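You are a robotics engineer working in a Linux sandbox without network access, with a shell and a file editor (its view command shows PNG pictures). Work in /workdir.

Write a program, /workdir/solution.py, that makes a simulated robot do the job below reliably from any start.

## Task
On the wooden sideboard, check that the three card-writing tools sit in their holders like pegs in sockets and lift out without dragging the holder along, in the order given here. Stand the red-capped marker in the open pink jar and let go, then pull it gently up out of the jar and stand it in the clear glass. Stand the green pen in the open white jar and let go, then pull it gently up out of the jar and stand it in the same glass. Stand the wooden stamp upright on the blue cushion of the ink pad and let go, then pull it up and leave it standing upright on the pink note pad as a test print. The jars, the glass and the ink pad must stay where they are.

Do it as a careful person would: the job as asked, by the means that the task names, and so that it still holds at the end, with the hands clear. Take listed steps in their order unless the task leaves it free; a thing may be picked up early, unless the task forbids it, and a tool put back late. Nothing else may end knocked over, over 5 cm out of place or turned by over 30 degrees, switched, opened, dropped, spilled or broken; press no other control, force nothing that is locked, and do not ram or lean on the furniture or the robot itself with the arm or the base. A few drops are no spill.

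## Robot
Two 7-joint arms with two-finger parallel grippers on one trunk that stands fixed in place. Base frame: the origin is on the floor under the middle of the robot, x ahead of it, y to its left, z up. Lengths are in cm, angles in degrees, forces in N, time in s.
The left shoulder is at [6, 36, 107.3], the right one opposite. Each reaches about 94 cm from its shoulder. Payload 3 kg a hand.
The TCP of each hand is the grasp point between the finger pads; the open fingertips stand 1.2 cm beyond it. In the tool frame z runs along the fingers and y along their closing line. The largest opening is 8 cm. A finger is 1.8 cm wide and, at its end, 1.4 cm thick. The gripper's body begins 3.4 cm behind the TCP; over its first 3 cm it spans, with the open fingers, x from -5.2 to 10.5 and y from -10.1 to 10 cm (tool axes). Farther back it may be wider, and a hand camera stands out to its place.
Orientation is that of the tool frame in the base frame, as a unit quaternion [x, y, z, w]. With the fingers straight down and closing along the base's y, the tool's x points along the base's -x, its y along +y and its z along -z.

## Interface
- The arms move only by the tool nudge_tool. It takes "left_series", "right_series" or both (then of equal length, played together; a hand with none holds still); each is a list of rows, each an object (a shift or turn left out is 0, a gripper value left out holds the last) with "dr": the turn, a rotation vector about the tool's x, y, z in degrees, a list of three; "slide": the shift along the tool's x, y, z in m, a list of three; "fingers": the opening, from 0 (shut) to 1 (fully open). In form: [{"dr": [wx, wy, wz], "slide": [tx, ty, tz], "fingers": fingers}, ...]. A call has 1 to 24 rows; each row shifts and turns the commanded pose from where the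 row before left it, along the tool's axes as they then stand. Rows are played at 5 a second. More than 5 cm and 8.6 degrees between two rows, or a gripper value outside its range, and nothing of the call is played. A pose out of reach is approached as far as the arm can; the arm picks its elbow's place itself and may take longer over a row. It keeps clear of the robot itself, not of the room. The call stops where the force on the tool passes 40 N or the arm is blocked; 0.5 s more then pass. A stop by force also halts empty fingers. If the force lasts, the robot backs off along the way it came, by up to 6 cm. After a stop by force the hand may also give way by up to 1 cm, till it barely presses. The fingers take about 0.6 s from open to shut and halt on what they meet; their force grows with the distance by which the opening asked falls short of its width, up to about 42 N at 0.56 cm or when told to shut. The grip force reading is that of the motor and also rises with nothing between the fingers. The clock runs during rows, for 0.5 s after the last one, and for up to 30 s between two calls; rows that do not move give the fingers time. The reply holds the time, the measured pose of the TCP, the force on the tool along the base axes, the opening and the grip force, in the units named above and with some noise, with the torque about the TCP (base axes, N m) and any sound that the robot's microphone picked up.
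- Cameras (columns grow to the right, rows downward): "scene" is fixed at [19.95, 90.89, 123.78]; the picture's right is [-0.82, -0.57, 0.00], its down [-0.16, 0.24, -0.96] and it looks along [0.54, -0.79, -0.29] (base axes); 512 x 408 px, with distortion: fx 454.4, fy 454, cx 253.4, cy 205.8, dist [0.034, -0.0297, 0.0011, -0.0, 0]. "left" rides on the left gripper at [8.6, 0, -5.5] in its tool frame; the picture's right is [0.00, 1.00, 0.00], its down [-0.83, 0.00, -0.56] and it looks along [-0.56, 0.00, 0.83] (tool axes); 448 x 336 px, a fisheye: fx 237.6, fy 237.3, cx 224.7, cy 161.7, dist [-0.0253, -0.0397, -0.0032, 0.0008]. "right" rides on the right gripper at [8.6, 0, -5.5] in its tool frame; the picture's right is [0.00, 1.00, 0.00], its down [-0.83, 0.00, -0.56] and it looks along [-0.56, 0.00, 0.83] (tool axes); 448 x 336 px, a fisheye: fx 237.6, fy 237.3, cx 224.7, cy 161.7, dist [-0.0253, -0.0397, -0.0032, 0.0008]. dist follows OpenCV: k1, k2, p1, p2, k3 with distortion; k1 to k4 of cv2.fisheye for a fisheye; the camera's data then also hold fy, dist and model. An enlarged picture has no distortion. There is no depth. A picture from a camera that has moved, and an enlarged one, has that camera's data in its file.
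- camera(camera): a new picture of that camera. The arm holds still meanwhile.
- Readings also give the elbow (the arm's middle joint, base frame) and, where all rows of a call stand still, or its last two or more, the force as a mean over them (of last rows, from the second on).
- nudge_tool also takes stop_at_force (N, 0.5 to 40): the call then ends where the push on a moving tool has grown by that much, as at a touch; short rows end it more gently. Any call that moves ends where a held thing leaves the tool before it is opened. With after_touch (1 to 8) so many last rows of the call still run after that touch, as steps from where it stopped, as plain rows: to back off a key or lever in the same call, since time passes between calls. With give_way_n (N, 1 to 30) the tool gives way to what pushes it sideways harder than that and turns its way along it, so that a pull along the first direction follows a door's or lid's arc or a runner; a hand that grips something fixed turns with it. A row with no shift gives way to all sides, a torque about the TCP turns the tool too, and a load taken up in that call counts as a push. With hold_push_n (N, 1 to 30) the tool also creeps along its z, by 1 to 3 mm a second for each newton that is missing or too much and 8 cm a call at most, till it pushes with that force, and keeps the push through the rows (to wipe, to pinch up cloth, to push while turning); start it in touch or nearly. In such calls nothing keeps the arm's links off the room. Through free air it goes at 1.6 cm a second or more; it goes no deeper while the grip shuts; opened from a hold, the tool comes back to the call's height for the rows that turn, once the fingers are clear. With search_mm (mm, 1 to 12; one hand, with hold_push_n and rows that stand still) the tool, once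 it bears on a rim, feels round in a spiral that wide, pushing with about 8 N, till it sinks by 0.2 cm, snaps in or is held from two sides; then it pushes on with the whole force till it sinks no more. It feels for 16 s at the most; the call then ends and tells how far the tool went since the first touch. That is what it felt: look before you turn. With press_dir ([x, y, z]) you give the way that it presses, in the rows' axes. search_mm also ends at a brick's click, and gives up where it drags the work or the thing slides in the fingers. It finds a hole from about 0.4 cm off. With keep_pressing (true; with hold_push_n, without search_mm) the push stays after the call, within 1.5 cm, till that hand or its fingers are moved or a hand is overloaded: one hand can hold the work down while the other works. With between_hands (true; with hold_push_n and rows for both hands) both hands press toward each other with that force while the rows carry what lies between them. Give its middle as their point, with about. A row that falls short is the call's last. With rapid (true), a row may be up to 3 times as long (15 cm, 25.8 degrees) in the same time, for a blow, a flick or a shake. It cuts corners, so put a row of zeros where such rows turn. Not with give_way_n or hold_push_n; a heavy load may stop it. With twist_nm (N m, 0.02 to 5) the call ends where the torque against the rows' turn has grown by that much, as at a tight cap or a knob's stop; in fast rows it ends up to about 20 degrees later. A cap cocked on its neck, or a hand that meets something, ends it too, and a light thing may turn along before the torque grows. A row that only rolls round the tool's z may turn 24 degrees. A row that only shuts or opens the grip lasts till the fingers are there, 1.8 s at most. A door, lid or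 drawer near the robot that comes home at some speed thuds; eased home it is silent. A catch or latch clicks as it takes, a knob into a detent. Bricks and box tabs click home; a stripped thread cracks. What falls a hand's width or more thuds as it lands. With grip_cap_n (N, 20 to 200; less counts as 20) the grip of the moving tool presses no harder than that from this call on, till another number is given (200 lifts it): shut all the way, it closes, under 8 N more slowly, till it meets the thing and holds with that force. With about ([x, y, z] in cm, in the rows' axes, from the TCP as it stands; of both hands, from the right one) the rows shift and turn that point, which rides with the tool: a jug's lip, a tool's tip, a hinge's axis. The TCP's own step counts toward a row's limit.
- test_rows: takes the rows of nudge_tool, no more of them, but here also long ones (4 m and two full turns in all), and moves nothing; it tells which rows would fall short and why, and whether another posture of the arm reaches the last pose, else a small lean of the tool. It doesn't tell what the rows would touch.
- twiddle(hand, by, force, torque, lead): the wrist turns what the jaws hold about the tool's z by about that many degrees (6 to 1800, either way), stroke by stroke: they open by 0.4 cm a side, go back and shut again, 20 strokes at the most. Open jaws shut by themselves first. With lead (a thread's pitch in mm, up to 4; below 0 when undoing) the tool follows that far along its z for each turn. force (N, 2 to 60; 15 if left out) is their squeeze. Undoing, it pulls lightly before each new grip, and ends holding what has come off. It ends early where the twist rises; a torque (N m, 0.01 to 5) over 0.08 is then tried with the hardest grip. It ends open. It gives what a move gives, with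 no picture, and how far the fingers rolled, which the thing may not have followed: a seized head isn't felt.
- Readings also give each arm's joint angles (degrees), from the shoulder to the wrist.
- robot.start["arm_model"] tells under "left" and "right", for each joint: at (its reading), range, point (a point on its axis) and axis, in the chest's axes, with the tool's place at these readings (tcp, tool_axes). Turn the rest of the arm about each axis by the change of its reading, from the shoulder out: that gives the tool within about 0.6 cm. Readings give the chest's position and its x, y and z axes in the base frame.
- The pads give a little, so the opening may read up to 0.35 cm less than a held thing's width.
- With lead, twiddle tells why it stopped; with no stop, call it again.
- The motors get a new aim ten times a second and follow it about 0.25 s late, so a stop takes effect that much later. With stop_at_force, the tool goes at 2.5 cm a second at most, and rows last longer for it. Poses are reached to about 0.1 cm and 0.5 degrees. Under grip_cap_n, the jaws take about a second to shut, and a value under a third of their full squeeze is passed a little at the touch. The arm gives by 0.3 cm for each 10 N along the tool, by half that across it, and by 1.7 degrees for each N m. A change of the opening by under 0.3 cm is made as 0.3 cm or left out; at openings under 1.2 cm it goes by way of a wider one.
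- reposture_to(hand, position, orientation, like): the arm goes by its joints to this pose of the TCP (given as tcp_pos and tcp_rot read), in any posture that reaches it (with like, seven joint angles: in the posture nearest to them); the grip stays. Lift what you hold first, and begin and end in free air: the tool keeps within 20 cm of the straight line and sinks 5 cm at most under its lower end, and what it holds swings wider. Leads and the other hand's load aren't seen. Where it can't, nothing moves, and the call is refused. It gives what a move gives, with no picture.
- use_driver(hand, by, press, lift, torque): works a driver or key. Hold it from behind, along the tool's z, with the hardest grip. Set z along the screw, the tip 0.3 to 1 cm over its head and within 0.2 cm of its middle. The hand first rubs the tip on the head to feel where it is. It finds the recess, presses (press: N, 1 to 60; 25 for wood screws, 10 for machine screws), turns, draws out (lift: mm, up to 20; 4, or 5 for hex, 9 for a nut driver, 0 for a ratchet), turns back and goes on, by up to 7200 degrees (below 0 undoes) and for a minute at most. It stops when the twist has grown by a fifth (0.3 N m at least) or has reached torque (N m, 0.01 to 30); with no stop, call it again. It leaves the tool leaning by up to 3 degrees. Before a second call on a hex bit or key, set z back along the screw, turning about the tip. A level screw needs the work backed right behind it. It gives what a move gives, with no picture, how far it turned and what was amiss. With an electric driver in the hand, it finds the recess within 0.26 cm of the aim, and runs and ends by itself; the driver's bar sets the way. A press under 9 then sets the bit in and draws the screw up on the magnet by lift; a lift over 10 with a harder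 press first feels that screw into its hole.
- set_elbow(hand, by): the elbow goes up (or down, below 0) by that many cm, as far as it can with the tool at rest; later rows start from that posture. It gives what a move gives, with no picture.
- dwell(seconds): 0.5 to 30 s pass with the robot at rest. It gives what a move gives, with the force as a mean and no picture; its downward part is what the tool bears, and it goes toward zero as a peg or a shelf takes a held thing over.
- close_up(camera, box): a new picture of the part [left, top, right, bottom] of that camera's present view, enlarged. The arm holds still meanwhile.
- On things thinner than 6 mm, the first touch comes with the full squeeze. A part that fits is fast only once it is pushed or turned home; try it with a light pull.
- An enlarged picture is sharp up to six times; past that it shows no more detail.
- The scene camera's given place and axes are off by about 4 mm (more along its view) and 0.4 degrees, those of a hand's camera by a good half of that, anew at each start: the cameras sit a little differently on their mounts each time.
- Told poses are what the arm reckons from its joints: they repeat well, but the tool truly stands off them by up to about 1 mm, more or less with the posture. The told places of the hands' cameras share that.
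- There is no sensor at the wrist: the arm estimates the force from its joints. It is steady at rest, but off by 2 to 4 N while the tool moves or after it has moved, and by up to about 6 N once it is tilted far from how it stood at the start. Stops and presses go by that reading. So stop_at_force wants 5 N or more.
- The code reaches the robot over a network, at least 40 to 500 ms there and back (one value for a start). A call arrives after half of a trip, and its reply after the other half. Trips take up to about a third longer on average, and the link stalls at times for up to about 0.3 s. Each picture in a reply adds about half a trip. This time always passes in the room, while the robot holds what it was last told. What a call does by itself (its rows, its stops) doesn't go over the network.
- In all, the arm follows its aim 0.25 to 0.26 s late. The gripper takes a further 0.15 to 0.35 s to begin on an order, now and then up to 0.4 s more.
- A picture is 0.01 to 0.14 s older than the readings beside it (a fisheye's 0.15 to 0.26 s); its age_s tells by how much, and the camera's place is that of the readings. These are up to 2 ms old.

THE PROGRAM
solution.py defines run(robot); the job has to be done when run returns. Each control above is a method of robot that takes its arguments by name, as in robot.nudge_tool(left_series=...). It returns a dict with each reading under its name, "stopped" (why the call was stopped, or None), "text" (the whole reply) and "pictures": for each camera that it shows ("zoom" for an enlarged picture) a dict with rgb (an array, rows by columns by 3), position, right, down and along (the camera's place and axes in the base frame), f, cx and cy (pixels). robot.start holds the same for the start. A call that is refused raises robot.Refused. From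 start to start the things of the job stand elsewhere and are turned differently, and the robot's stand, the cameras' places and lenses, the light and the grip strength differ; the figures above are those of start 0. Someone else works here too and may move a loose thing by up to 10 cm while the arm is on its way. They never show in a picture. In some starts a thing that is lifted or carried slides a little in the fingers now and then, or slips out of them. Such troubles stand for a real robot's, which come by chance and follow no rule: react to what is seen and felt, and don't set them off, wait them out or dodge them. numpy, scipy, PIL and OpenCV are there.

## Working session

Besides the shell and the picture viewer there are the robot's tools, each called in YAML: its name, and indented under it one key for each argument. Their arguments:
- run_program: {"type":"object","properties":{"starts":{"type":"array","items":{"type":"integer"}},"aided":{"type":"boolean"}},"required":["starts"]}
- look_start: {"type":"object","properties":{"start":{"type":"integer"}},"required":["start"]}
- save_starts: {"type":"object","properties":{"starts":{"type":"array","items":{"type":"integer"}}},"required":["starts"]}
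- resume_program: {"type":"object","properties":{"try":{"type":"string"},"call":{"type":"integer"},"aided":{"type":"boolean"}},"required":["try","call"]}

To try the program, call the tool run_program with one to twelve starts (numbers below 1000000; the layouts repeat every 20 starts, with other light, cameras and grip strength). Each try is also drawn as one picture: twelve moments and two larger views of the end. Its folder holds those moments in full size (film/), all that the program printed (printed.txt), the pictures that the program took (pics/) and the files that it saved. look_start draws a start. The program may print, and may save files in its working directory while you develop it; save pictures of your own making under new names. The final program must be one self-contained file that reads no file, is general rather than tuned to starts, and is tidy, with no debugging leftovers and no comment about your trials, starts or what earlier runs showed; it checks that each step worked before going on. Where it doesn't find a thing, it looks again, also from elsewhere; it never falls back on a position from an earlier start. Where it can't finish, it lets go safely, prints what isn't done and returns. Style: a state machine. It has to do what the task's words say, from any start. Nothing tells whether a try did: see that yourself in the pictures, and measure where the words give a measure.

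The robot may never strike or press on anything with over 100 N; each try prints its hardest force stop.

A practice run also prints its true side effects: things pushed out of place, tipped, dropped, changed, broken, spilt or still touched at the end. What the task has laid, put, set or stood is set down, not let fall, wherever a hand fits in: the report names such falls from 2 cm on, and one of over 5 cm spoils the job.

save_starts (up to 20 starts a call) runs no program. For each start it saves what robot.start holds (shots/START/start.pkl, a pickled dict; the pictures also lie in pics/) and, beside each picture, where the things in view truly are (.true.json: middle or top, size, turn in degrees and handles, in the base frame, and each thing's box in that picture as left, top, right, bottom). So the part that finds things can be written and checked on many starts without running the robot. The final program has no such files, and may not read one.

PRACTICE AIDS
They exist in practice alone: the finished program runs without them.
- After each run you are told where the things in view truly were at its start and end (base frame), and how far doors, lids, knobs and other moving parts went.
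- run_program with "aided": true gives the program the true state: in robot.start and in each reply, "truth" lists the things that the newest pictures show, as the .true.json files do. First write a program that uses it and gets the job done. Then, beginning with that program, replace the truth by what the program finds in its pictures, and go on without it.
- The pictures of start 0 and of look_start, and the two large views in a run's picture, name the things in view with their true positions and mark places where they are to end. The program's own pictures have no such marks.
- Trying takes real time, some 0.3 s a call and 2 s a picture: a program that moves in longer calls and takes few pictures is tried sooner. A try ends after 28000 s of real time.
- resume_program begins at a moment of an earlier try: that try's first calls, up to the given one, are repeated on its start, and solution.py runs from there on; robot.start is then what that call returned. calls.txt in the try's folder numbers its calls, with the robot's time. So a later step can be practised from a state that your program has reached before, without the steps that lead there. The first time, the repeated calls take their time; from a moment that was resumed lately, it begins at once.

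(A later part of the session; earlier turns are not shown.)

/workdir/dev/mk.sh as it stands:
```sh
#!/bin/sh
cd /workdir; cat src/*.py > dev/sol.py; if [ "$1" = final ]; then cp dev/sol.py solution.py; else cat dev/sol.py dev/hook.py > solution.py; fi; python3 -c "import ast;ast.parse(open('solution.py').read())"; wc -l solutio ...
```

```bash
cd /workdir; export OMP_NUM_THREADS=1; dev/mk.sh final; python3 dev/lint.py | grep -v 'unused def'; awk 'length>120' solution.py; grep -nE "truth|open\(|pickle|import " solution.py; wc -l solution.py; cp solution.py dev/final_v1.py
```

```text
1879 solution.py
10:import collections
11:import copy
12:import enum
13:import itertools
14:from dataclasses import dataclass, field
16:import cv2
17:import numpy as np
18:from scipy.spatial.transform import Rotation
1879 solution.py
```

run_program:
  starts: [100,101,102,103,104,105,106,107,108,109]

```text
start 100: the program ran to its end; ended at 465 s after 229 calls; force stops 0; side effects: none; picture: runs/018_start100/film.png
truly, at the start (base frame, cm): marker pen middle [56.0, 34.7, 82.9], turned 101.0 degrees; empty salts jar middle [88.8, 19.4, 85.4], turned 93.0 degrees; water glass middle [92.8, 32.9, 86.6], turned -20.0 degrees; pen middle [67.7, 31.7, 82.5], turned 33.0 degrees; empty lotion jar middle [80.1, 50.7, 85.4], turned 22.0 degrees; rubber stamp middle [64.1, 16.4, 85.8], turned -149.0 degrees; ink pad top [75.1, -4.9, 83.4], turned -18.0 degrees; sticky notes middle [61.6, 3.8, 82.5], turned 100.0 degrees; ink pad middle [76.2, -1.5, 82.8], turned -18.0 degrees; narrow bubble mailer middle [75.4, -22.0, 82.3]
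truly, at the end (base frame, cm): marker pen middle [91.5, 32.6, 89.2], turned -137.0 degrees; empty salts jar middle [88.8, 19.4, 85.4], turned 93.0 degrees; water glass middle [92.8, 32.9, 86.6], turned -20.0 degrees; pen middle [93.8, 33.9, 89.0], turned -101.0 degrees; empty lotion jar middle [79.9, 50.7, 85.4], turned 21.0 degrees; rubber stamp middle [61.6, 3.8, 86.8], turned 100.0 degrees; ink pad top [75.1, -5.0, 83.4], turned -18.0 degrees; sticky notes middle [61.6, 3.8, 82.5], turned 100.0 degrees; ink pad middle [76.3, -1.5, 82.8], turned -18.0 degrees
truly, parts that move: top left sideboard drawer slides from 0 (shut) to 328 (open) mm: 0 at the start, 0 to 0 on the way, 0 at the end; middle left sideboard drawer slides from 0 (shut) to 328 (open) mm: 0 at the start, 0 to 0 on the way, 0 at the end
The marker stands in the pink jar.
The marker lifted out, and the pink jar stayed in its place.
The marker stands in the glass.
The pen stands in the white jar.
The pen isn't where it was.
The pen lifted out, and the white jar stayed in its place.
The pen stands in the glass.
The stamp stands on the ink pad.
The stamp lifted out, and the ink pad stayed in its place.
The stamp stands on the note pad.

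start 101: the program ran to its end; ended at 457 s after 227 calls; force stops 0; side effects: none; picture: runs/018_start101/film.png
truly, at the start (base frame, cm): marker pen middle [65.8, 32.5, 82.9], turned 68.0 degrees; empty salts jar middle [74.6, 37.5, 85.4], turned -151.0 degrees; water glass middle [91.3, 23.2, 86.6], turned -132.0 degrees; pen middle [65.2, 49.5, 82.5], turned 145.0 degrees; empty lotion jar middle [86.2, 49.0, 85.4], turned 136.0 degrees; rubber stamp middle [72.3, -2.0, 85.8], turned 176.0 degrees; ink pad top [77.2, 11.4, 83.4], turned 99.0 degrees; sticky notes middle [59.0, 17.9, 82.5], turned -86.0 degrees; ink pad middle [73.6, 10.8, 82.8], turned 99.0 degrees; narrow bubble mailer middle [75.4, -22.0, 82.3]
truly, at the end (base frame, cm): marker pen middle [90.5, 24.1, 89.3], turned -27.0 degrees; empty salts jar middle [74.5, 37.3, 85.4], turned -150.0 degrees; water glass middle [91.3, 23.2, 86.6], turned -132.0 degrees; pen middle [93.0, 22.7, 89.1], turned -143.0 degrees; empty lotion jar middle [86.2, 49.1, 85.4], turned 137.0 degrees; rubber stamp middle [59.0, 18.1, 86.8], turned -177.0 degrees; ink pad top [77.2, 11.4, 83.4], turned 99.0 degrees; sticky notes middle [59.0, 17.9, 82.5], turned -86.0 degrees; ink pad middle [73.6, 10.8, 82.8], turned 99.0 degrees
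truly, parts that move: top left sideboard drawer slides from 0 (shut) to 328 (open) mm: 0 at the start, 0 to 0 on the way, 0 at the end
set_down: the marker didn't come to rest where it should
The marker stands in the pink jar.
The marker lifted out, and the pink jar stayed in its place.
The marker stands in the glass.
lift: the left hand ended 2.1 cm and 0 degrees short (stopped in row 14 (left hand): the held thing left the tool; the commanded pose is now the measured one)
The pen stands in the white jar.
The pen lifted out, and the white jar stayed in its place.
The pen stands in the glass.
The stamp stands on the ink pad.
The stamp lifted out, and the ink pad stayed in its place.
The stamp stands on the note pad.

start 102: the program ran to its end; ended at 406 s after 210 calls; force stops 0; side effects: none; picture: runs/018_start102/film.png
truly, at the start (base frame, cm): marker pen middle [66.3, 30.3, 82.9], turned 13.0 degrees; empty salts jar middle [74.3, 21.6, 85.4], turned 104.0 degrees; water glass middle [92.6, 37.7, 86.6], turned 179.0 degrees; pen middle [65.5, 44.8, 82.5], turned -163.0 degrees; empty lotion jar middle [90.2, 49.2, 85.4], turned -50.0 degrees; rubber stamp middle [55.7, -6.2, 85.8], turned 172.0 degrees; ink pad top [88.6, 6.3, 83.4], turned 164.0 degrees; sticky notes middle [58.9, 15.8, 82.5], turned -54.0 degrees; ink pad middle [87.6, 2.8, 82.8], turned 164.0 degrees
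truly, at the end (base frame, cm): marker pen middle [91.4, 37.5, 89.2], turned 31.0 degrees; empty salts jar middle [74.3, 21.6, 85.4], turned 104.0 degrees; water glass middle [92.6, 37.7, 86.6], turned 179.0 degrees; pen middle [92.2, 36.2, 89.0], turned 30.0 degrees; empty lotion jar middle [90.4, 49.0, 85.4], turned -50.0 degrees; rubber stamp middle [58.7, 15.9, 86.8], turned 38.0 degrees; ink pad top [88.6, 6.3, 83.4], turned 164.0 degrees; sticky notes middle [58.9, 15.8, 82.5], turned -54.0 degrees; ink pad middle [87.6, 2.8, 82.8], turned 164.0 degrees
truly, parts that move: top left sideboard drawer slides from 0 (shut) to 328 (open) mm: 0 at the start, 0 to 0 on the way, 0 at the end; middle left sideboard drawer slides from 0 (shut) to 328 (open) mm: 0 at the start, 0 to 0 on the way, 0 at the end; sideboard door turns from 0 (shut) to 108 (open) degrees: 0 at the start, 0 to 0 on the way, 0 at the end
The marker stands in the pink jar.
The marker lifted out, and the pink jar stayed in its place.
The marker stands in the glass.
The pen stands in the white jar.
The pen lifted out, and the white jar stayed in its place.
The pen stands in the glass.
The stamp stands on the ink pad.
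The stamp lifted out, and the ink pad stayed in its place.
The stamp stands on the note pad.

start 103: the program ran to its end; ended at 416 s after 212 calls; force stops 0; side effects: none; picture: runs/018_start103/film.png
truly, at the start (base frame, cm): marker pen middle [64.3, 16.5, 82.9], turned 105.0 degrees; empty salts jar middle [76.3, 14.0, 85.4], turned 16.0 degrees; water glass middle [75.7, 29.6, 86.6], turned 51.0 degrees; pen middle [59.7, 35.9, 82.5], turned -131.0 degrees; empty lotion jar middle [79.9, 41.5, 85.4], turned 49.0 degrees; rubber stamp middle [55.8, -25.1, 85.8], turned -12.0 degrees; ink pad top [83.3, 0.0, 83.4], turned -77.0 degrees; sticky notes middle [67.0, -0.1, 82.5], turned 148.0 degrees; ink pad middle [86.8, 0.8, 82.8], turned -77.0 degrees; narrow bubble mailer middle [75.4, -22.0, 82.3]
truly, at the end (base frame, cm): marker pen middle [76.6, 28.9, 89.2], turned -25.0 degrees; empty salts jar middle [76.1, 13.9, 85.4], turned 15.0 degrees; water glass middle [75.7, 29.6, 86.6], turned 51.0 degrees; pen middle [75.2, 31.2, 89.0], turned -22.0 degrees; empty lotion jar middle [79.9, 41.5, 85.4], turned 49.0 degrees; rubber stamp middle [68.0, -1.2, 86.8], turned -127.0 degrees; ink pad top [83.3, -0.2, 83.4], turned -76.0 degrees; sticky notes middle [67.0, -0.1, 82.5], turned 148.0 degrees; ink pad middle [86.8, 0.7, 82.8], turned -76.0 degrees
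truly, parts that move: top left sideboard drawer slides from 0 (shut) to 328 (open) mm: 0 at the start, 0 to 0 on the way, 0 at the end; middle left sideboard drawer slides from 0 (shut) to 328 (open) mm: 0 at the start, 0 to 0 on the way, 0 at the end; top middle sideboard drawer slides from 0 (shut) to 328 (open) mm: 0 at the start, 0 to 0 on the way, 0 at the end
The marker stands in the pink jar.
The marker lifted out, and the pink jar stayed in its place.
The marker stands in the glass.
The pen stands in the white jar.
The pen lifted out, and the white jar stayed in its place.
The pen stands in the glass.
The stamp stands on the ink pad.
The stamp lifted out, and the ink pad stayed in its place.
The stamp stands on the note pad.

start 104: the program ran to its end; ended at 472 s after 211 calls; force stops 0; side effects: none; picture: runs/018_start104/film.png
truly, at the start (base frame, cm): marker pen middle [56.4, 8.4, 82.9], turned 75.0 degrees; empty salts jar middle [77.4, 28.1, 85.4], turned -114.0 degrees; water glass middle [60.5, 24.8, 86.6], turned 5.0 degrees; pen middle [73.2, 45.0, 82.5], turned 16.0 degrees; empty lotion jar middle [82.5, 12.7, 85.4], turned -16.0 degrees; rubber stamp middle [55.5, -16.6, 85.8], turned -179.0 degrees; ink pad top [87.8, -6.1, 83.4], turned 15.0 degrees; sticky notes middle [62.2, -4.7, 82.5], turned -86.0 degrees; ink pad middle [86.9, -2.6, 82.8], turned 15.0 degrees; narrow bubble mailer middle [75.4, -27.0, 82.3]
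truly, at the end (base frame, cm): marker pen middle [61.6, 24.6, 89.2], turned 2.0 degrees; empty salts jar middle [77.2, 28.1, 85.4], turned -114.0 degrees; water glass middle [60.5, 24.8, 86.6], turned 5.0 degrees; pen middle [58.6, 24.3, 89.2], turned 68.0 degrees; empty lotion jar middle [82.5, 12.7, 85.4], turned -15.0 degrees; rubber stamp middle [61.7, -4.8, 86.8], turned -175.0 degrees; ink pad top [87.8, -6.1, 83.4], turned 15.0 degrees; sticky notes middle [62.2, -4.7, 82.5], turned -86.0 degrees; ink pad middle [86.9, -2.6, 82.8], turned 15.0 degrees
truly, parts that move: top left sideboard drawer slides from 0 (shut) to 328 (open) mm: 0 at the start, 0 to 0 on the way, 0 at the end; sideboard door turns from 0 (shut) to 108 (open) degrees: 0 at the start, 0 to 0 on the way, 0 at the end; top middle sideboard drawer slides from 0 (shut) to 328 (open) mm: 0 at the start, 0 to 0 on the way, 0 at the end
The marker stands in the pink jar.
The marker lifted out, and the pink jar stayed in its place.
The marker stands in the glass.
The pen stands in the white jar.
The pen lifted out, and the white jar stayed in its place.
The pen stands in the glass.
The stamp stands on the ink pad.
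The stamp lifted out, and the ink pad stayed in its place.
The stamp stands on the note pad.

start 105: the program ran to its end; ended at 571 s after 318 calls; force stops 0; side effects: none; picture: runs/018_start105/film.png
truly, at the start (base frame, cm): marker pen middle [64.6, 15.3, 82.9], turned 107.0 degrees; empty salts jar middle [93.6, 9.3, 85.4], turned -95.0 degrees; water glass middle [76.9, 41.8, 86.6], turned -16.0 degrees; pen middle [56.6, 20.1, 82.5], turned -74.0 degrees; empty lotion jar middle [79.6, 20.3, 85.4], turned 109.0 degrees; rubber stamp middle [67.6, -12.6, 85.8], turned -65.0 degrees; ink pad top [82.3, 5.5, 83.4], turned -180.0 degrees; sticky notes middle [60.7, -0.5, 82.5], turned 143.0 degrees; ink pad middle [82.3, 1.9, 82.8], turned -180.0 degrees
truly, at the end (base frame, cm): marker pen middle [76.6, 40.6, 89.1], turned -93.0 degrees; empty salts jar middle [93.6, 9.3, 85.4], turned -95.0 degrees; water glass middle [76.9, 41.8, 86.6], turned -16.0 degrees; pen middle [78.1, 40.6, 89.0], turned 88.0 degrees; empty lotion jar middle [79.5, 20.3, 85.4], turned 110.0 degrees; rubber stamp middle [60.1, -0.6, 86.8], turned -127.0 degrees; ink pad top [82.2, 5.5, 83.4], turned -180.0 degrees; sticky notes middle [60.7, -0.5, 82.5], turned 143.0 degrees; ink pad middle [82.3, 1.9, 82.8], turned -180.0 degrees
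truly, parts that move: top left sideboard drawer slides from 0 (shut) to 328 (open) mm: 0 at the start, 0 to 0 on the way, 0 at the end
The marker stands in the pink jar.
The marker lifted out, and the pink jar stayed in its place.
The marker stands in the glass.
The pen stands in the white jar.
The pen lifted out, and the white jar stayed in its place.
set_down: the pen didn't come to rest where it should
set_down: the pen didn't come to rest where it should
set_down: the pen didn't come to rest where it should
set_down: the pen didn't come to rest where it should
set_down: the pen didn't come to rest where it should
The pen stands in the glass.
The stamp stands on the ink pad.
The stamp lifted out, and the ink pad stayed in its place.
The stamp stands on the note pad.

start 106: the program ran to its end; ended at 471 s after 200 calls; force stops 0; side effects: none; picture: runs/018_start106/film.png
truly, at the start (base frame, cm): marker pen middle [60.2, 33.1, 82.9], turned -75.0 degrees; empty salts jar middle [94.3, 36.5, 85.4], turned -58.0 degrees; water glass middle [91.7, 17.5, 86.6], turned 166.0 degrees; pen middle [74.1, 47.1, 82.5], turned 139.0 degrees; empty lotion jar middle [87.3, 27.1, 85.4], turned 6.0 degrees; rubber stamp middle [77.3, -9.9, 85.8], turned 103.0 degrees; ink pad top [90.1, 0.0, 83.4], turned -80.0 degrees; sticky notes middle [73.4, 15.2, 82.5], turned 135.0 degrees; ink pad middle [93.7, 0.6, 82.8], turned -80.0 degrees
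truly, at the end (base frame, cm): marker pen middle [92.8, 17.2, 89.2], turned -15.0 degrees; empty salts jar middle [94.3, 36.5, 85.4], turned -58.0 degrees; water glass middle [91.7, 17.5, 86.6], turned 166.0 degrees; pen middle [90.0, 17.5, 89.1], turned -47.0 degrees; empty lotion jar middle [87.2, 27.0, 85.4], turned 3.0 degrees; rubber stamp middle [73.4, 15.2, 86.8], turned 37.0 degrees; ink pad top [90.1, 0.1, 83.4], turned -81.0 degrees; sticky notes middle [73.4, 15.2, 82.5], turned 135.0 degrees; ink pad middle [93.6, 0.7, 82.8], turned -81.0 degrees
truly, parts that move: top left sideboard drawer slides from 0 (shut) to 328 (open) mm: 0 at the start, 0 to 0 on the way, 0 at the end; middle left sideboard drawer slides from 0 (shut) to 328 (open) mm: 0 at the start, 0 to 0 on the way, 0 at the end
The marker stands in the pink jar.
The marker lifted out, and the pink jar stayed in its place.
The marker stands in the glass.
The pen stands in the white jar.
The pen lifted out, and the white jar stayed in its place.
The pen stands in the glass.
The stamp stands on the ink pad.
The stamp lifted out, and the ink pad stayed in its place.
The stamp stands on the note pad.

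start 107: the program ran to its end; ended at 428 s after 206 calls; force stops 0; side effects: none; picture: runs/018_start107/film.png
truly, at the start (base frame, cm): marker pen middle [57.6, 12.9, 82.9], turned 96.0 degrees; empty salts jar middle [65.0, 12.9, 85.4], turned -18.0 degrees; water glass middle [85.4, 39.3, 86.6], turned 55.0 degrees; pen middle [56.6, 41.6, 82.5], turned -84.0 degrees; empty lotion jar middle [70.9, 43.7, 85.4], turned 99.0 degrees; rubber stamp middle [56.2, -35.8, 85.8], turned -8.0 degrees; ink pad top [78.8, -1.6, 83.4], turned 76.0 degrees; sticky notes middle [56.5, -9.1, 82.5], turned -107.0 degrees; ink pad middle [75.3, -0.7, 82.8], turned 76.0 degrees; narrow bubble mailer middle [75.4, -27.0, 82.3]
truly, at the end (base frame, cm): marker pen middle [84.4, 38.8, 89.2], turned -151.0 degrees; empty salts jar middle [65.0, 12.9, 85.4], turned -18.0 degrees; water glass middle [85.4, 39.3, 86.6], turned 55.0 degrees; pen middle [86.7, 40.6, 89.2], turned 172.0 degrees; empty lotion jar middle [70.8, 43.5, 85.4], turned 100.0 degrees; rubber stamp middle [56.2, -9.1, 86.8], turned -10.0 degrees; ink pad top [78.8, -1.5, 83.4], turned 76.0 degrees; sticky notes middle [56.5, -9.1, 82.5], turned -107.0 degrees; ink pad middle [75.3, -0.7, 82.8], turned 76.0 degrees
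truly, parts that move: top left sideboard drawer slides from 0 (shut) to 328 (open) mm: 0 at the start, 0 to 0 on the way, 0 at the end; top middle sideboard drawer slides from 0 (shut) to 328 (open) mm: 0 at the start, 0 to 0 on the way, 0 at the end
The marker stands in the pink jar.
The marker lifted out, and the pink jar stayed in its place.
The marker stands in the glass.
The pen stands in the white jar.
The pen lifted out, and the white jar stayed in its place.
The pen stands in the glass.
The stamp stands on the ink pad.
The stamp lifted out, and the ink pad stayed in its place.
The stamp stands on the note pad.

start 108: the program ran to its end; ended at 416 s after 207 calls; force stops 0; side effects: none; picture: runs/018_start108/film.png
truly, at the start (base frame, cm): marker pen middle [54.4, 28.7, 82.9], turned 92.0 degrees; empty salts jar middle [83.0, 48.3, 85.4], turned -5.0 degrees; water glass middle [87.8, 21.1, 86.6], turned 96.0 degrees; pen middle [59.5, 43.5, 82.5], turned 32.0 degrees; empty lotion jar middle [76.8, 35.5, 85.4], turned -5.0 degrees; rubber stamp middle [57.2, 3.2, 85.8], turned 122.0 degrees; ink pad top [78.5, -4.4, 83.4], turned -46.0 degrees; sticky notes middle [76.1, 24.1, 82.5], turned -103.0 degrees; ink pad middle [81.1, -1.9, 82.8], turned -46.0 degrees
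truly, at the end (base frame, cm): marker pen middle [88.1, 20.0, 89.2], turned -90.0 degrees; empty salts jar middle [82.9, 48.1, 85.4], turned -5.0 degrees; water glass middle [87.8, 21.1, 86.6], turned 96.0 degrees; pen middle [87.7, 22.7, 89.0], turned -130.0 degrees; empty lotion jar middle [76.7, 35.5, 85.4], turned -4.0 degrees; rubber stamp middle [75.9, 23.9, 86.8], turned -18.0 degrees; ink pad top [78.5, -4.4, 83.4], turned -46.0 degrees; sticky notes middle [76.1, 24.1, 82.5], turned -103.0 degrees; ink pad middle [81.1, -1.9, 82.8], turned -46.0 degrees
truly, parts that move: top left sideboard drawer slides from 0 (shut) to 328 (open) mm: 0 at the start, 0 to 0 on the way, 0 at the end
The marker stands in the pink jar.
The marker lifted out, and the pink jar stayed in its place.
The marker stands in the glass.
The pen stands in the white jar.
The pen lifted out, and the white jar stayed in its place.
The pen stands in the glass.
The stamp stands on the ink pad.
The stamp lifted out, and the ink pad stayed in its place.
The stamp stands on the note pad.

start 109: the program ran to its end; ended at 538 s after 222 calls; force stops 0; side effects: none; picture: runs/018_start109/film.png
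truly, at the start (base frame, cm): marker pen middle [57.7, 29.9, 82.9], turned -118.0 degrees; empty salts jar middle [66.4, 25.8, 85.4], turned -174.0 degrees; water glass middle [82.6, 26.3, 86.6], turned 79.0 degrees; pen middle [79.6, 52.7, 82.5], turned -51.0 degrees; empty lotion jar middle [66.8, 44.4, 85.4], turned -120.0 degrees; rubber stamp middle [77.2, -6.0, 85.8], turned 15.0 degrees; ink pad top [83.0, 12.3, 83.4], turned -121.0 degrees; sticky notes middle [60.3, 4.4, 82.5], turned -162.0 degrees; ink pad middle [86.1, 10.4, 82.8], turned -121.0 degrees
truly, at the end (base frame, cm): marker pen middle [83.2, 27.3, 89.1], turned 59.0 degrees; empty salts jar middle [66.4, 25.8, 85.4], turned -174.0 degrees; water glass middle [82.6, 26.3, 86.6], turned 79.0 degrees; pen middle [81.5, 24.6, 89.1], turned -170.0 degrees; empty lotion jar middle [66.6, 44.4, 85.4], turned -120.0 degrees; rubber stamp middle [60.1, 4.4, 86.8], turned 23.0 degrees; ink pad top [83.0, 12.3, 83.4], turned -121.0 degrees; sticky notes middle [60.3, 4.4, 82.5], turned -162.0 degrees; ink pad middle [86.1, 10.4, 82.8], turned -121.0 degrees
truly, parts that move: top left sideboard drawer slides from 0 (shut) to 328 (open) mm: 0 at the start, 0 to 0 on the way, 0 at the end
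The marker stands in the pink jar.
The marker lifted out, and the pink jar stayed in its place.
The marker stands in the glass.
grasp: the fingers closed to 0.0 cm, which isn't the pen
The pen stands in the white jar.
The pen lifted out, and the white jar stayed in its place.
The pen stands in the glass.
The stamp stands on the ink pad.
The stamp lifted out, and the ink pad stayed in its place.
The stamp stands on the note pad.
```

View /workdir/runs/018_start105/film.png

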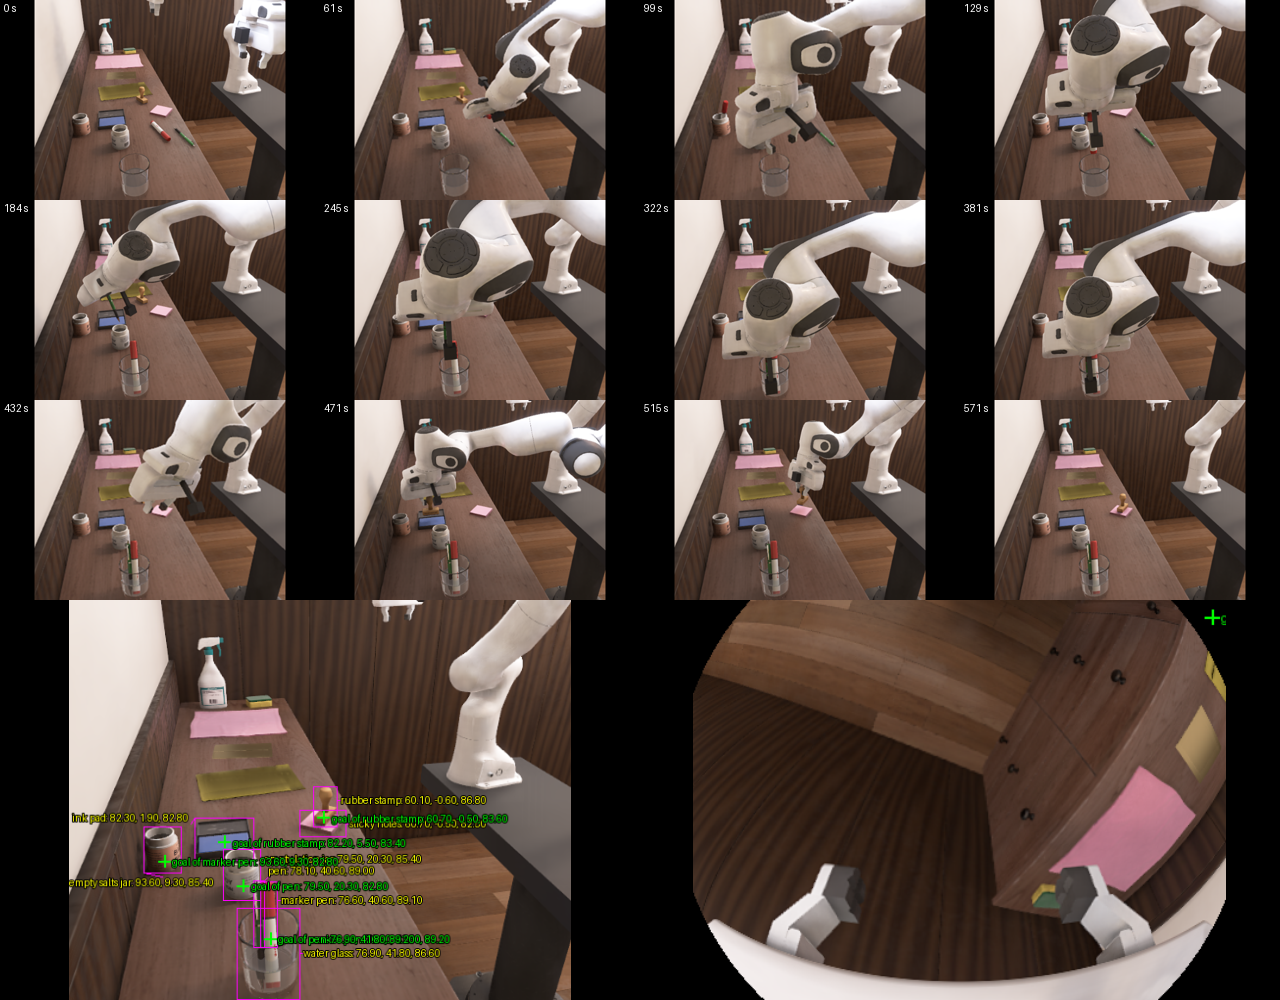

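```bash
cd /workdir; ls runs/018_start105 runs/018_start105/film; ls runs/018_start105/pics | wc -l; ls runs/018_start105/pics | head -8; sed -n 118,250p runs/018_start105/calls.txt | awk '{printf "%s:%s:%s  ",$1,$2,substr($4,1,4)}'; cat dev/hook.py | head -90
```

```text
runs/018_start105:
calls.txt
film
film.png
pics
printed.txt
solution.py

runs/018_start105/film:
00_0s.png
01_61s.png
02_99s.png
03_129s.png
04_184s.png
05_245s.png
06_322s.png
07_381s.png
08_432s.png
09_471s.png
10_515s.png
11_571s.png
220
000_left.json
000_left.png
000_right.json
000_right.png
000_scene.json
000_scene.png
008_left.json
008_left.png
118:241.2:repo  119:243.2:repo  120:244.4:repo  121:244.4:came  122:244.5:came  123:247.6:repo  124:249.2:repo  125:250.3:repo  126:250.3:came  127:250.5:came  128:252.6:nudg  129:257.3:nudg  130:262.6:nudg  131:262.7:came  132:262.8:came  133:268.2:nudg  134:269.0:nudg  135:269.8:nudg  136:269.8:came  137:269.9:came  138:272.3:repo  139:273.4:repo  140:274.3:repo  141:274.3:came  142:276.7:repo  143:277.8:repo  144:278.7:repo  145:278.8:came  146:278.9:came  147:280.8:nudg  148:286.1:nudg  149:291.4:nudg  150:292.2:nudg  151:292.2:came  152:292.4:came  153:297.8:nudg  154:298.6:nudg  155:299.3:nudg  156:299.4:came  157:299.5:came  158:301.9:repo  159:303.0:repo  160:304.0:repo  161:304.1:came  162:306.4:repo  163:307.6:repo  164:308.6:repo  165:308.7:came  166:308.8:came  167:311.0:nudg  168:315.6:nudg  169:320.9:nudg  170:321.7:nudg  171:321.7:came  172:321.9:came  173:327.3:nudg  174:328.1:nudg  175:328.8:nudg  176:328.9:came  177:329.0:came  178:331.4:repo  179:332.5:repo  180:333.7:repo  181:333.7:came  182:336.2:repo  183:337.3:repo  184:338.4:repo  185:338.5:came  186:338.6:came  187:340.0:nudg  188:344.5:nudg  189:349.9:nudg  190:350.6:nudg  191:350.7:came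  192:350.8:came  193:356.2:nudg  194:357.0:nudg  195:357.0:came  196:357.1:came  197:359.5:repo  198:360.6:repo  199:361.7:repo  200:361.7:came  201:364.8:repo  202:366.6:repo  203:367.7:repo  204:367.8:came  205:367.9:came  206:369.9:nudg  207:374.5:nudg  208:379.9:nudg  209:380.8:nudg  210:380.9:came  211:381.0:came  212:386.4:nudg  213:387.2:nudg  214:387.9:nudg  215:388.0:came  216:388.1:came  217:390.3:repo  218:391.4:repo  219:392.4:repo  220:392.4:came  221:394.2:repo  222:395.5:repo  223:396.6:repo  224:396.6:came  225:396.7:came  226:398.7:nudg  227:403.3:nudg  228:408.8:nudg  229:408.9:came  230:409.0:came  231:409.8:nudg  232:412.4:nudg  233:416.1:nudg  234:417.2:repo  235:417.2:came  236:419.8:repo  237:421.8:repo  238:423.6:repo  239:423.7:came  240:428.9:repo  241:431.7:repo  242:433.1:repo  243:433.2:came  244:436.7:repo  245:438.6:repo  246:438.7:came  247:441.9:repo  248:441.9:came  249:446.3:nudg  250:449.1:repo  

# ======================= development hook (aided runs) =======================
import pickle, time, traceback
NAMES={'marker pen':'marker','pen':'pen','empty salts jar':'pink jar','empty lotion jar':'white jar','water glass':'glass','rubber stamp':'stamp','sticky notes':'note pad','ink pad':'ink pad'}
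_LOG=open('log.txt','w'); _REC=[]; _T={}; _J=[None]
def L(*a):
    j=_J[0]; print('%6.1f c%-3d'%(j.rig.readings['clock'] if j else 0,len(_REC)-1),*a,file=_LOG,flush=True)
def _truth(r):
    for t in r.get('truth') or []:
        n=NAMES.get(t['name'])
        if n and (n!='ink pad' or 'top' in t):
            old=_T.get(n); _T[n]=t
            j=_J[0]
            if old and j and not (j.rig.load and j.rig.load.name==n):
                d=norm(_c(old)-_c(t))
                if d>0.25: L('   TRUTH',n,'moved %.1f'%d,_c(old),'->',_c(t),'yaw',old['yaw'],t['yaw'],'tilt',t.get('tilt'))
def _c(t): return np.array(t.get('centre',t.get('top')),float)
def _err(n,P):
    t=_T.get(n)
    if not t: return ''
    c=origin(P) if n!='stamp' else carry(P,np.array([[0,0,3.85]]))[0]
    e=c-_c(t)
    if n not in TOOLS: e[2]=0
    s='err %s'%np.round(e,1)
    if n in STICKS: s+=' yaw %d/%d slope %d/%d'%(bearing_of(axis_of(P)),t['yaw'],np.degrees(np.arcsin(axis_of(P)[2])),t['tilt'])
    elif n not in CUPS:
        sym={'stamp':180,'note pad':90}.get(n,360); s+=' dyaw %d'%((bearing_of(P[:3,0])-t['yaw']+sym/2)%sym-sym/2)
        if n=='stamp': s+=' tilt %d/%d'%(np.degrees(np.arccos(min(1,axis_of(P)[2]))),t['tilt'])
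    return s
class _Proxy:
    def __init__(s,robot):
        s.robot=robot; s.start=robot.start; s.Refused=robot.Refused; s.rec('start',{},robot.start)
    def rec(s,name,args,r):
        r2={k:v for k,v in r.items() if k!='text'}
        if name not in('camera','start'): r2.pop('pictures',None)
        j=_J[0]
        _REC.append((name,args,r2,None if not j else dict(poses=dict(j.world.poses),inside=dict(j.world.inside),load=j.rig.load and (j.rig.load.arm.name,j.rig.load.name,j.rig.load.hand,j.rig.load.flipped))))
        _truth(r)
        if r.get('stopped'): L('   stopped:',r['stopped'][:150])
        if 'sound' in r.get('text','') or 'heard' in r.get('text',''): L('   TEXT',[l for l in r['text'].split('\n') if 'sound' in l or 'heard' in l])
    def __getattr__(s,name):
        def f(**a):
            try: r=getattr(s.robot,name)(**a)
            except s.Refused as e:
                L('   REFUSED',name,e,{k:np.round(v,1).tolist() for k,v in a.items() if k in('position','like')},[_J[0].rig.joints(x).tolist() for x in _J[0].rig.arms if x.name==a.get('hand')]); raise
            s.rec(name,a,r); return r
        return f
def _wrap(cls,name,after=None,before=None):
    f=getattr(cls,name)
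    def g(self,*a,**k):
        if before: before(self,*a,**k)
        r=f(self,*a,**k)
        if after: after(self,r,*a,**k)
        return r
    setattr(cls,name,g)
def _gd(g):
    f=g[:3,:3].T@-Z
    return 's%.1f b%d'%(g[2,3],round(np.degrees(np.arctan2(f[0],f[2]))))
for _s in State:
    if _s is not State.DONE: _wrap(Job,_s.value,before=lambda j,_s=_s:L(_s.name,j.step,'cpu %.0f'%time.process_time()))
_wrap(Job,'after',before=lambda j,st,sb:L('!!! SETBACK',st.name,sb))
_wrap(Job,'choose',after=lambda j,r:r is State.APPROACH and L('   pick',j.pick.grip.arm.name,_gd(j.pick.grip.hand),'w %.1f cost %.1f open %.1f flip %d'%(j.pick.grip.handle.width,j.pick.cost,j.pick.opening,j.pick.grip.flipped)))
_wrap(Job,'grasp',after=lambda j,r:L('   width',j.rig.opening(j.rig.load.arm),'force',j.rig.readings[j.rig.load.arm.name+'_gripper_force'],'plan',_err(j.step[0],j.rig.load.pose(j.rig.tool(j.rig.load.arm)))))
_wrap(Job,'carry',after=lambda j,r:L('   place %.1f'%j.place.cost,j.seats.holder,r.name))
_wrap(Job,'set_down',after=lambda j,r:L('   seated',_err(j.step[0],j.rig.load.pose(j.rig.tool(j.rig.load.arm))),'vs seat',np.round(origin(j.rig.tool(j.rig.load.arm))-origin(j.place.seat@j.rig.load.hand),1),_T.get(j.step[0],{}).get('foot_top_z')))
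_wrap(Lookout,'note',before=lambda l,n,s,blur=np.inf:L('     note',n,'in',s.holder,'score %.2f seen %.1f blur %.0f'%(s.score,s.seen,blur),_err(n,s.pose)))
_wrap(Lookout,'measure',after=lambda l,r,n:L('    measured',n,r))
_wrap(Lookout,'tell_jars_apart',before=lambda l:L('    redness',[round(float(redness(l.proof[j],l.world.poses[j])),2) for j in JARS]))
_in_hand=in_hand
def in_hand(views,load,hand):
    g=_in_hand(views,load,hand)
    L('    in hand w',_J[0].rig.opening(load.arm),_gd(load.hand),_err(load.name,load.pose(hand))[:24],'kept' if g is load.hand else '| NEW '+_gd(g)+' '+_err(load.name,Grip(load.arm,load.name,load.handle,load.flipped,g).pose(hand))[:24])
    return g
def run(robot):
    t=time.time()
    try:
        j=Job(_Proxy(robot)); _J[0]=j; j.run()
    except Exception:
        L(traceback.format_exc()); raise
    finally:
        L('END real %.0f cpu %.0f'%(time.time()-t,time.process_time())); pickle.dump(_REC,open('rec.pkl','wb'))
```

```bash
cd /workdir; dev/mk.sh; wc -l solution.py
```

```text
1961 solution.py
1961 solution.py
```

run_program:
  starts: [105,101,103,100]
  aided: true

```text
start 105: the program ran to its end; ended at 388 s after 202 calls; force stops 0; side effects: none; picture: runs/019_start105/film.png
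truly, at the start (base frame, cm): marker pen middle [64.6, 15.3, 82.9], turned 107.0 degrees; empty salts jar middle [93.6, 9.3, 85.4], turned -95.0 degrees; water glass middle [76.9, 41.8, 86.6], turned -16.0 degrees; pen middle [56.6, 20.1, 82.5], turned -74.0 degrees; empty lotion jar middle [79.6, 20.3, 85.4], turned 109.0 degrees; rubber stamp middle [67.6, -12.6, 85.8], turned -65.0 degrees; ink pad top [82.3, 5.5, 83.4], turned -180.0 degrees; sticky notes middle [60.7, -0.5, 82.5], turned 143.0 degrees; ink pad middle [82.3, 1.9, 82.8], turned -180.0 degrees
truly, at the end (base frame, cm): marker pen middle [76.4, 40.5, 89.2], turned -85.0 degrees; empty salts jar middle [93.6, 9.3, 85.4], turned -95.0 degrees; water glass middle [76.9, 41.8, 86.6], turned -16.0 degrees; pen middle [76.5, 43.3, 89.0], turned -31.0 degrees; empty lotion jar middle [79.5, 20.3, 85.4], turned 109.0 degrees; rubber stamp middle [60.1, -0.7, 86.8], turned 53.0 degrees; ink pad top [82.2, 5.5, 83.4], turned -180.0 degrees; sticky notes middle [60.7, -0.5, 82.5], turned 143.0 degrees; ink pad middle [82.2, 1.9, 82.8], turned -180.0 degrees
truly, parts that move: top left sideboard drawer slides from 0 (shut) to 328 (open) mm: 0 at the start, 0 to 0 on the way, 0 at the end
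The marker stands in the pink jar.
The marker lifted out, and the pink jar stayed in its place.
The marker stands in the glass.
The pen stands in the white jar.
The pen lifted out, and the white jar stayed in its place.
The pen stands in the glass.
The stamp stands on the ink pad.
The stamp lifted out, and the ink pad stayed in its place.
The stamp stands on the note pad.

start 101: the program ran to its end; ended at 458 s after 235 calls; force stops 0; side effects: none; picture: runs/019_start101/film.png
truly, at the start (base frame, cm): marker pen middle [65.8, 32.5, 82.9], turned 68.0 degrees; empty salts jar middle [74.6, 37.5, 85.4], turned -151.0 degrees; water glass middle [91.3, 23.2, 86.6], turned -132.0 degrees; pen middle [65.2, 49.5, 82.5], turned 145.0 degrees; empty lotion jar middle [86.2, 49.0, 85.4], turned 136.0 degrees; rubber stamp middle [72.3, -2.0, 85.8], turned 176.0 degrees; ink pad top [77.2, 11.4, 83.4], turned 99.0 degrees; sticky notes middle [59.0, 17.9, 82.5], turned -86.0 degrees; ink pad middle [73.6, 10.8, 82.8], turned 99.0 degrees; narrow bubble mailer middle [75.4, -22.0, 82.3]
truly, at the end (base frame, cm): marker pen middle [90.4, 22.4, 89.3], turned 29.0 degrees; empty salts jar middle [74.6, 37.5, 85.4], turned -151.0 degrees; water glass middle [91.3, 23.2, 86.6], turned -132.0 degrees; pen middle [89.6, 23.6, 89.2], turned -148.0 degrees; empty lotion jar middle [86.2, 49.2, 85.4], turned 136.0 degrees; rubber stamp middle [59.4, 18.0, 86.8], turned 93.0 degrees; ink pad top [77.2, 11.3, 83.4], turned 99.0 degrees; sticky notes middle [59.0, 17.9, 82.5], turned -86.0 degrees; ink pad middle [73.6, 10.8, 82.8], turned 99.0 degrees
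truly, parts that move: top left sideboard drawer slides from 0 (shut) to 328 (open) mm: 0 at the start, 0 to 0 on the way, 0 at the end
set_down: the marker didn't come to rest where it should
The marker stands in the pink jar.
The marker lifted out, and the pink jar stayed in its place.
The marker stands in the glass.
The pen stands in the white jar.
The pen lifted out, and the white jar stayed in its place.
set_down: the pen didn't come to rest where it should
The pen stands in the glass.
The stamp stands on the ink pad.
The stamp lifted out, and the ink pad stayed in its place.
The stamp stands on the note pad.

start 103: the program ran to its end; ended at 403 s after 209 calls; force stops 0; side effects: none; picture: runs/019_start103/film.png
truly, at the start (base frame, cm): marker pen middle [64.3, 16.5, 82.9], turned 105.0 degrees; empty salts jar middle [76.3, 14.0, 85.4], turned 16.0 degrees; water glass middle [75.7, 29.6, 86.6], turned 51.0 degrees; pen middle [59.7, 35.9, 82.5], turned -131.0 degrees; empty lotion jar middle [79.9, 41.5, 85.4], turned 49.0 degrees; rubber stamp middle [55.8, -25.1, 85.8], turned -12.0 degrees; ink pad top [83.3, 0.0, 83.4], turned -77.0 degrees; sticky notes middle [67.0, -0.1, 82.5], turned 148.0 degrees; ink pad middle [86.8, 0.8, 82.8], turned -77.0 degrees; narrow bubble mailer middle [75.4, -22.0, 82.3]
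truly, at the end (base frame, cm): marker pen middle [74.5, 29.3, 89.2], turned -151.0 degrees; empty salts jar middle [76.2, 14.0, 85.4], turned 16.0 degrees; water glass middle [75.7, 29.6, 86.6], turned 51.0 degrees; pen middle [77.3, 29.9, 89.0], turned -126.0 degrees; empty lotion jar middle [79.8, 41.4, 85.4], turned 50.0 degrees; rubber stamp middle [68.3, -0.9, 86.8], turned -119.0 degrees; ink pad top [83.4, -0.3, 83.4], turned -76.0 degrees; sticky notes middle [67.0, -0.1, 82.5], turned 148.0 degrees; ink pad middle [86.9, 0.6, 82.8], turned -76.0 degrees
truly, parts that move: top left sideboard drawer slides from 0 (shut) to 328 (open) mm: 0 at the start, 0 to 0 on the way, 0 at the end; middle left sideboard drawer slides from 0 (shut) to 328 (open) mm: 0 at the start, 0 to 0 on the way, 0 at the end; top middle sideboard drawer slides from 0 (shut) to 328 (open) mm: 0 at the start, 0 to 0 on the way, 0 at the end
The marker stands in the pink jar.
The marker lifted out, and the pink jar stayed in its place.
The marker stands in the glass.
The pen stands in the white jar.
The pen lifted out, and the white jar stayed in its place.
The pen stands in the glass.
The stamp stands on the ink pad.
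The stamp lifted out, and the ink pad stayed in its place.
The stamp stands on the note pad.

start 100: the program ran to its end; ended at 435 s after 209 calls; force stops 0; side effects: none; picture: runs/019_start100/film.png
truly, at the start (base frame, cm): marker pen middle [56.0, 34.7, 82.9], turned 101.0 degrees; empty salts jar middle [88.8, 19.4, 85.4], turned 93.0 degrees; water glass middle [92.8, 32.9, 86.6], turned -20.0 degrees; pen middle [67.7, 31.7, 82.5], turned 33.0 degrees; empty lotion jar middle [80.1, 50.7, 85.4], turned 22.0 degrees; rubber stamp middle [64.1, 16.4, 85.8], turned -149.0 degrees; ink pad top [75.1, -4.9, 83.4], turned -18.0 degrees; sticky notes middle [61.6, 3.8, 82.5], turned 100.0 degrees; ink pad middle [76.2, -1.5, 82.8], turned -18.0 degrees; narrow bubble mailer middle [75.4, -22.0, 82.3]
truly, at the end (base frame, cm): marker pen middle [91.6, 32.7, 89.1], turned -172.0 degrees; empty salts jar middle [88.8, 19.4, 85.4], turned 93.0 degrees; water glass middle [92.8, 32.9, 86.6], turned -20.0 degrees; pen middle [94.1, 33.6, 89.3], turned 149.0 degrees; empty lotion jar middle [79.9, 50.6, 85.4], turned 23.0 degrees; rubber stamp middle [61.2, 3.8, 86.8], turned 6.0 degrees; ink pad top [75.1, -5.0, 83.4], turned -18.0 degrees; sticky notes middle [61.6, 3.8, 82.5], turned 100.0 degrees; ink pad middle [76.2, -1.5, 82.8], turned -18.0 degrees
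truly, parts that move: top left sideboard drawer slides from 0 (shut) to 328 (open) mm: 0 at the start, 0 to 0 on the way, 0 at the end; middle left sideboard drawer slides from 0 (shut) to 328 (open) mm: 0 at the start, 0 to 0 on the way, 0 at the end
The marker stands in the pink jar.
The marker lifted out, and the pink jar stayed in its place.
The marker stands in the glass.
The pen stands in the white jar.
The pen lifted out, and the white jar stayed in its place.
The pen stands in the glass.
The stamp stands on the ink pad.
The stamp lifted out, and the ink pad stayed in its place.
The stamp stands on the note pad.
```

```bash
cd /workdir; dev/inc 019_start101 10 3 | cut -c1-170; echo ------; grep -n "note pad\|seated\|stamp in" runs/019_start103/log.txt | tail -22 | cut -c1-150; echo -----; sed -n '/SET_DOWN (.pen., .glass/,+8p' runs/019_start105/log.txt | cut -c1-150; echo; sed -n '126,142p' runs/018_start105/calls.txt;  ls runs/018_start105/pics | grep png | sed -n '40,80p' | tr '\n' ' '
```

```text
 43.6 c13 GRASP ('marker', 'pink jar')
 52.1 c16 width 1.62 force 23.1 plan err [-0.1 -0.2 -0.1] yaw 67/69 slope 0/2
 52.1 c16 LIFT ('marker', 'pink jar')
 56.5 c17 INSPECT ('marker', 'pink jar')
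 56.5 c19 in hand w 1.62 s4.6 b60 err [-0. -0.2 -0. ] yaw | NEW s4.7 b64 err [ 0.1 -0.2 0.5] yaw
 56.5 c19 CARRY ('marker', 'pink jar')
 65.1 c24 in hand w 1.58 s4.7 b64 err [-0. 0.5 -0. ] yaw | NEW s4.6 b67 err [-0.1 0.6 -0. ] yaw
 65.1 c24 place 0.0 pink jar SET_DOWN
 65.1 c24 SET_DOWN ('marker', 'pink jar')
 67.9 c26 stopped: row 8 (left hand): the force on the tool changed by as much as was asked
 72.9 c29 !!! SETBACK SET_DOWN the marker didn't come to rest where it should
 72.9 c29 RECOVER ('marker', 'pink jar')
 74.3 c32 in hand w 1.58 s4.6 b67 err [-0.1 0.6 0. ] yaw kept
 74.3 c32 CARRY ('marker', 'pink jar')
--
 253.3 c126 GRASP ('pen', 'glass')
 262.3 c129 width 0.86 force 37.6 plan err [ 0.2 0.2 -0.4] yaw -88/-89 slope 54/64
 262.3 c129 LIFT ('pen', 'glass')
 268.8 c131 INSPECT ('pen', 'glass')
 268.8 c133 in hand w 0.86 s4.8 b25 err [ 0.3 0.1 -0.3] yaw | NEW s4.6 b26 err [0.2 0.6 0.1] yaw -9
 268.8 c133 CARRY ('pen', 'glass')
 276.0 c138 in hand w 0.86 s4.6 b26 err [-0.4 0. -0.2] yaw kept
 276.0 c138 place 0.3 glass SET_DOWN
 276.0 c138 SET_DOWN ('pen', 'glass')
 279.0 c140 stopped: row 17 (left hand): the force on the tool changed by as much as was asked
 287.6 c143 !!! SETBACK SET_DOWN the pen didn't come to rest where it should
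 287.6 c143 RECOVER ('pen', 'glass')
 288.4 c146 in hand w 0.86 s4.6 b26 err [-0.4 0. -0.2] yaw kept
 288.4 c146 CARRY ('pen', 'glass')
------
177: 322.2 c164      note note pad in None score 1.26 seen 1.0 blur 34 err [-0.1 -0.1  0. ] dyaw 0
178: 322.2 c164     measured note pad True
180: 322.2 c164 APPROACH ('stamp', 'note pad') cpu 82
181: 326.7 c167      note stamp in ink pad score 1.10 seen 1.0 blur 20 err [ 0.2 -0.1  0. ] dyaw 0 tilt 0/0
182: 326.7 c167 GRASP ('stamp', 'note pad') cpu 83
185: 335.4 c170 LIFT ('stamp', 'note pad') cpu 83
186: 339.5 c171 INSPECT ('stamp', 'note pad') cpu 83
189: 339.5 c173 CARRY ('stamp', 'note pad') cpu 84
191: 344.9 c178    place 0.0 note pad CARRY
192: 344.9 c178 CARRY ('stamp', 'note pad') cpu 86
194: 349.3 c183    place 0.0 note pad SET_DOWN
195: 349.3 c183 SET_DOWN ('stamp', 'note pad') cpu 87
197: 356.3 c189    seated err [-0.4  0.2  0.5] dyaw -2 tilt 0/17 vs seat [ 0.  -0.   0.7] [83.0, 91.2]
198: 356.3 c189 LET_GO ('stamp', 'note pad') cpu 87
199: 359.1 c190      note stamp in note pad score 0.00 seen 0.0 blur inf err [-1.4  0.7  0.8] dyaw -2 tilt 0/0
200: 362.8 c191 CHECK ('stamp', 'note pad') cpu 87
201: 364.7 c193      note stamp in note pad score 1.10 seen 1.0 blur inf err [ 0.4 -0.2  0. ] dyaw -3 tilt 0/0
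202: 364.7 c193      note stamp in note pad score 1.10 seen 1.0 blur 34 err [ 0.4 -0.2  0. ] dyaw -4 tilt 0/0
204: 364.7 c193 CHOOSE ('stamp', 'note pad') cpu 89
205: 364.7 c193 REVIEW ('stamp', 'note pad') cpu 89
214: 396.1 c207 CHOOSE ('stamp', 'note pad') cpu 98
215: 396.1 c207 FINISH ('stamp', 'note pad') cpu 98
-----
 239.4 c120 SET_DOWN ('pen', 'glass') cpu 60
 246.2 c123    stopped: stopped in row 10 (left hand): the force on the tool changed by as much as was asked; the commanded pose now lies on the row's
 249.8 c126    seated err [-0.2 -0.4  0.2] yaw 2/-11 slope -88/90 vs seat [ 0.  -0.1  0.3] [83.3, 97.5]
 249.8 c126 LET_GO ('pen', 'glass') cpu 60
 252.3 c127      note pen in glass score 0.00 seen 0.0 blur inf err [ 0.6 -0.6  0.4] yaw 2/-13 slope -88/89
 252.3 c128    TRUTH pen moved 2.2 [78.2 42.7 90.2] -> [76.5 43.3 89. ] yaw -13.0 -31.0 tilt 89
 256.1 c128 CHECK ('pen', 'glass') cpu 60
 257.3 c130      note pen in glass score 0.86 seen 1.0 blur inf err [-1.2 -0.6 -0. ] yaw -61/-31 slope -55/89
 265.1 c133      note pen in glass score 0.91 seen 2.0 blur inf err [-0.   0.4 -0.1] yaw -32/-31 slope -53/89

126 250.3 s camera
127 250.5 s camera
128 252.6 s nudge_tool
129 257.3 s nudge_tool
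130 262.6 s nudge_tool
131 262.7 s camera
132 262.8 s camera
133 268.2 s nudge_tool
134 269.0 s nudge_tool
135 269.8 s nudge_tool
136 269.8 s camera
137 269.9 s camera
138 272.3 s reposture_to
139 273.4 s reposture_to
140 274.3 s reposture_to
141 274.3 s camera
142 276.7 s reposture_to
139_left.png 140_scene.png 144_left.png 145_scene.png 149_left.png 150_scene.png 154_left.png 155_scene.png 159_left.png 160_scene.png 164_left.png 168_left.png 169_scene.png 174_left.png 175_scene.png 179_left.png 180_scene.png 184_left.png 188_left.png 189_scene.png 194_left.png 195_scene.png 199_left.png 200_scene.png 204_left.png 208_left.png 209_scene.png 214_left.png 215_scene.png 218_left.png 219_scene.png 223_left.png 227_left.png 228_scene.png 233_left.png 234_scene.png 238_left.png 239_scene.png 243_left.png 247_left.png 248_scene.png 
```

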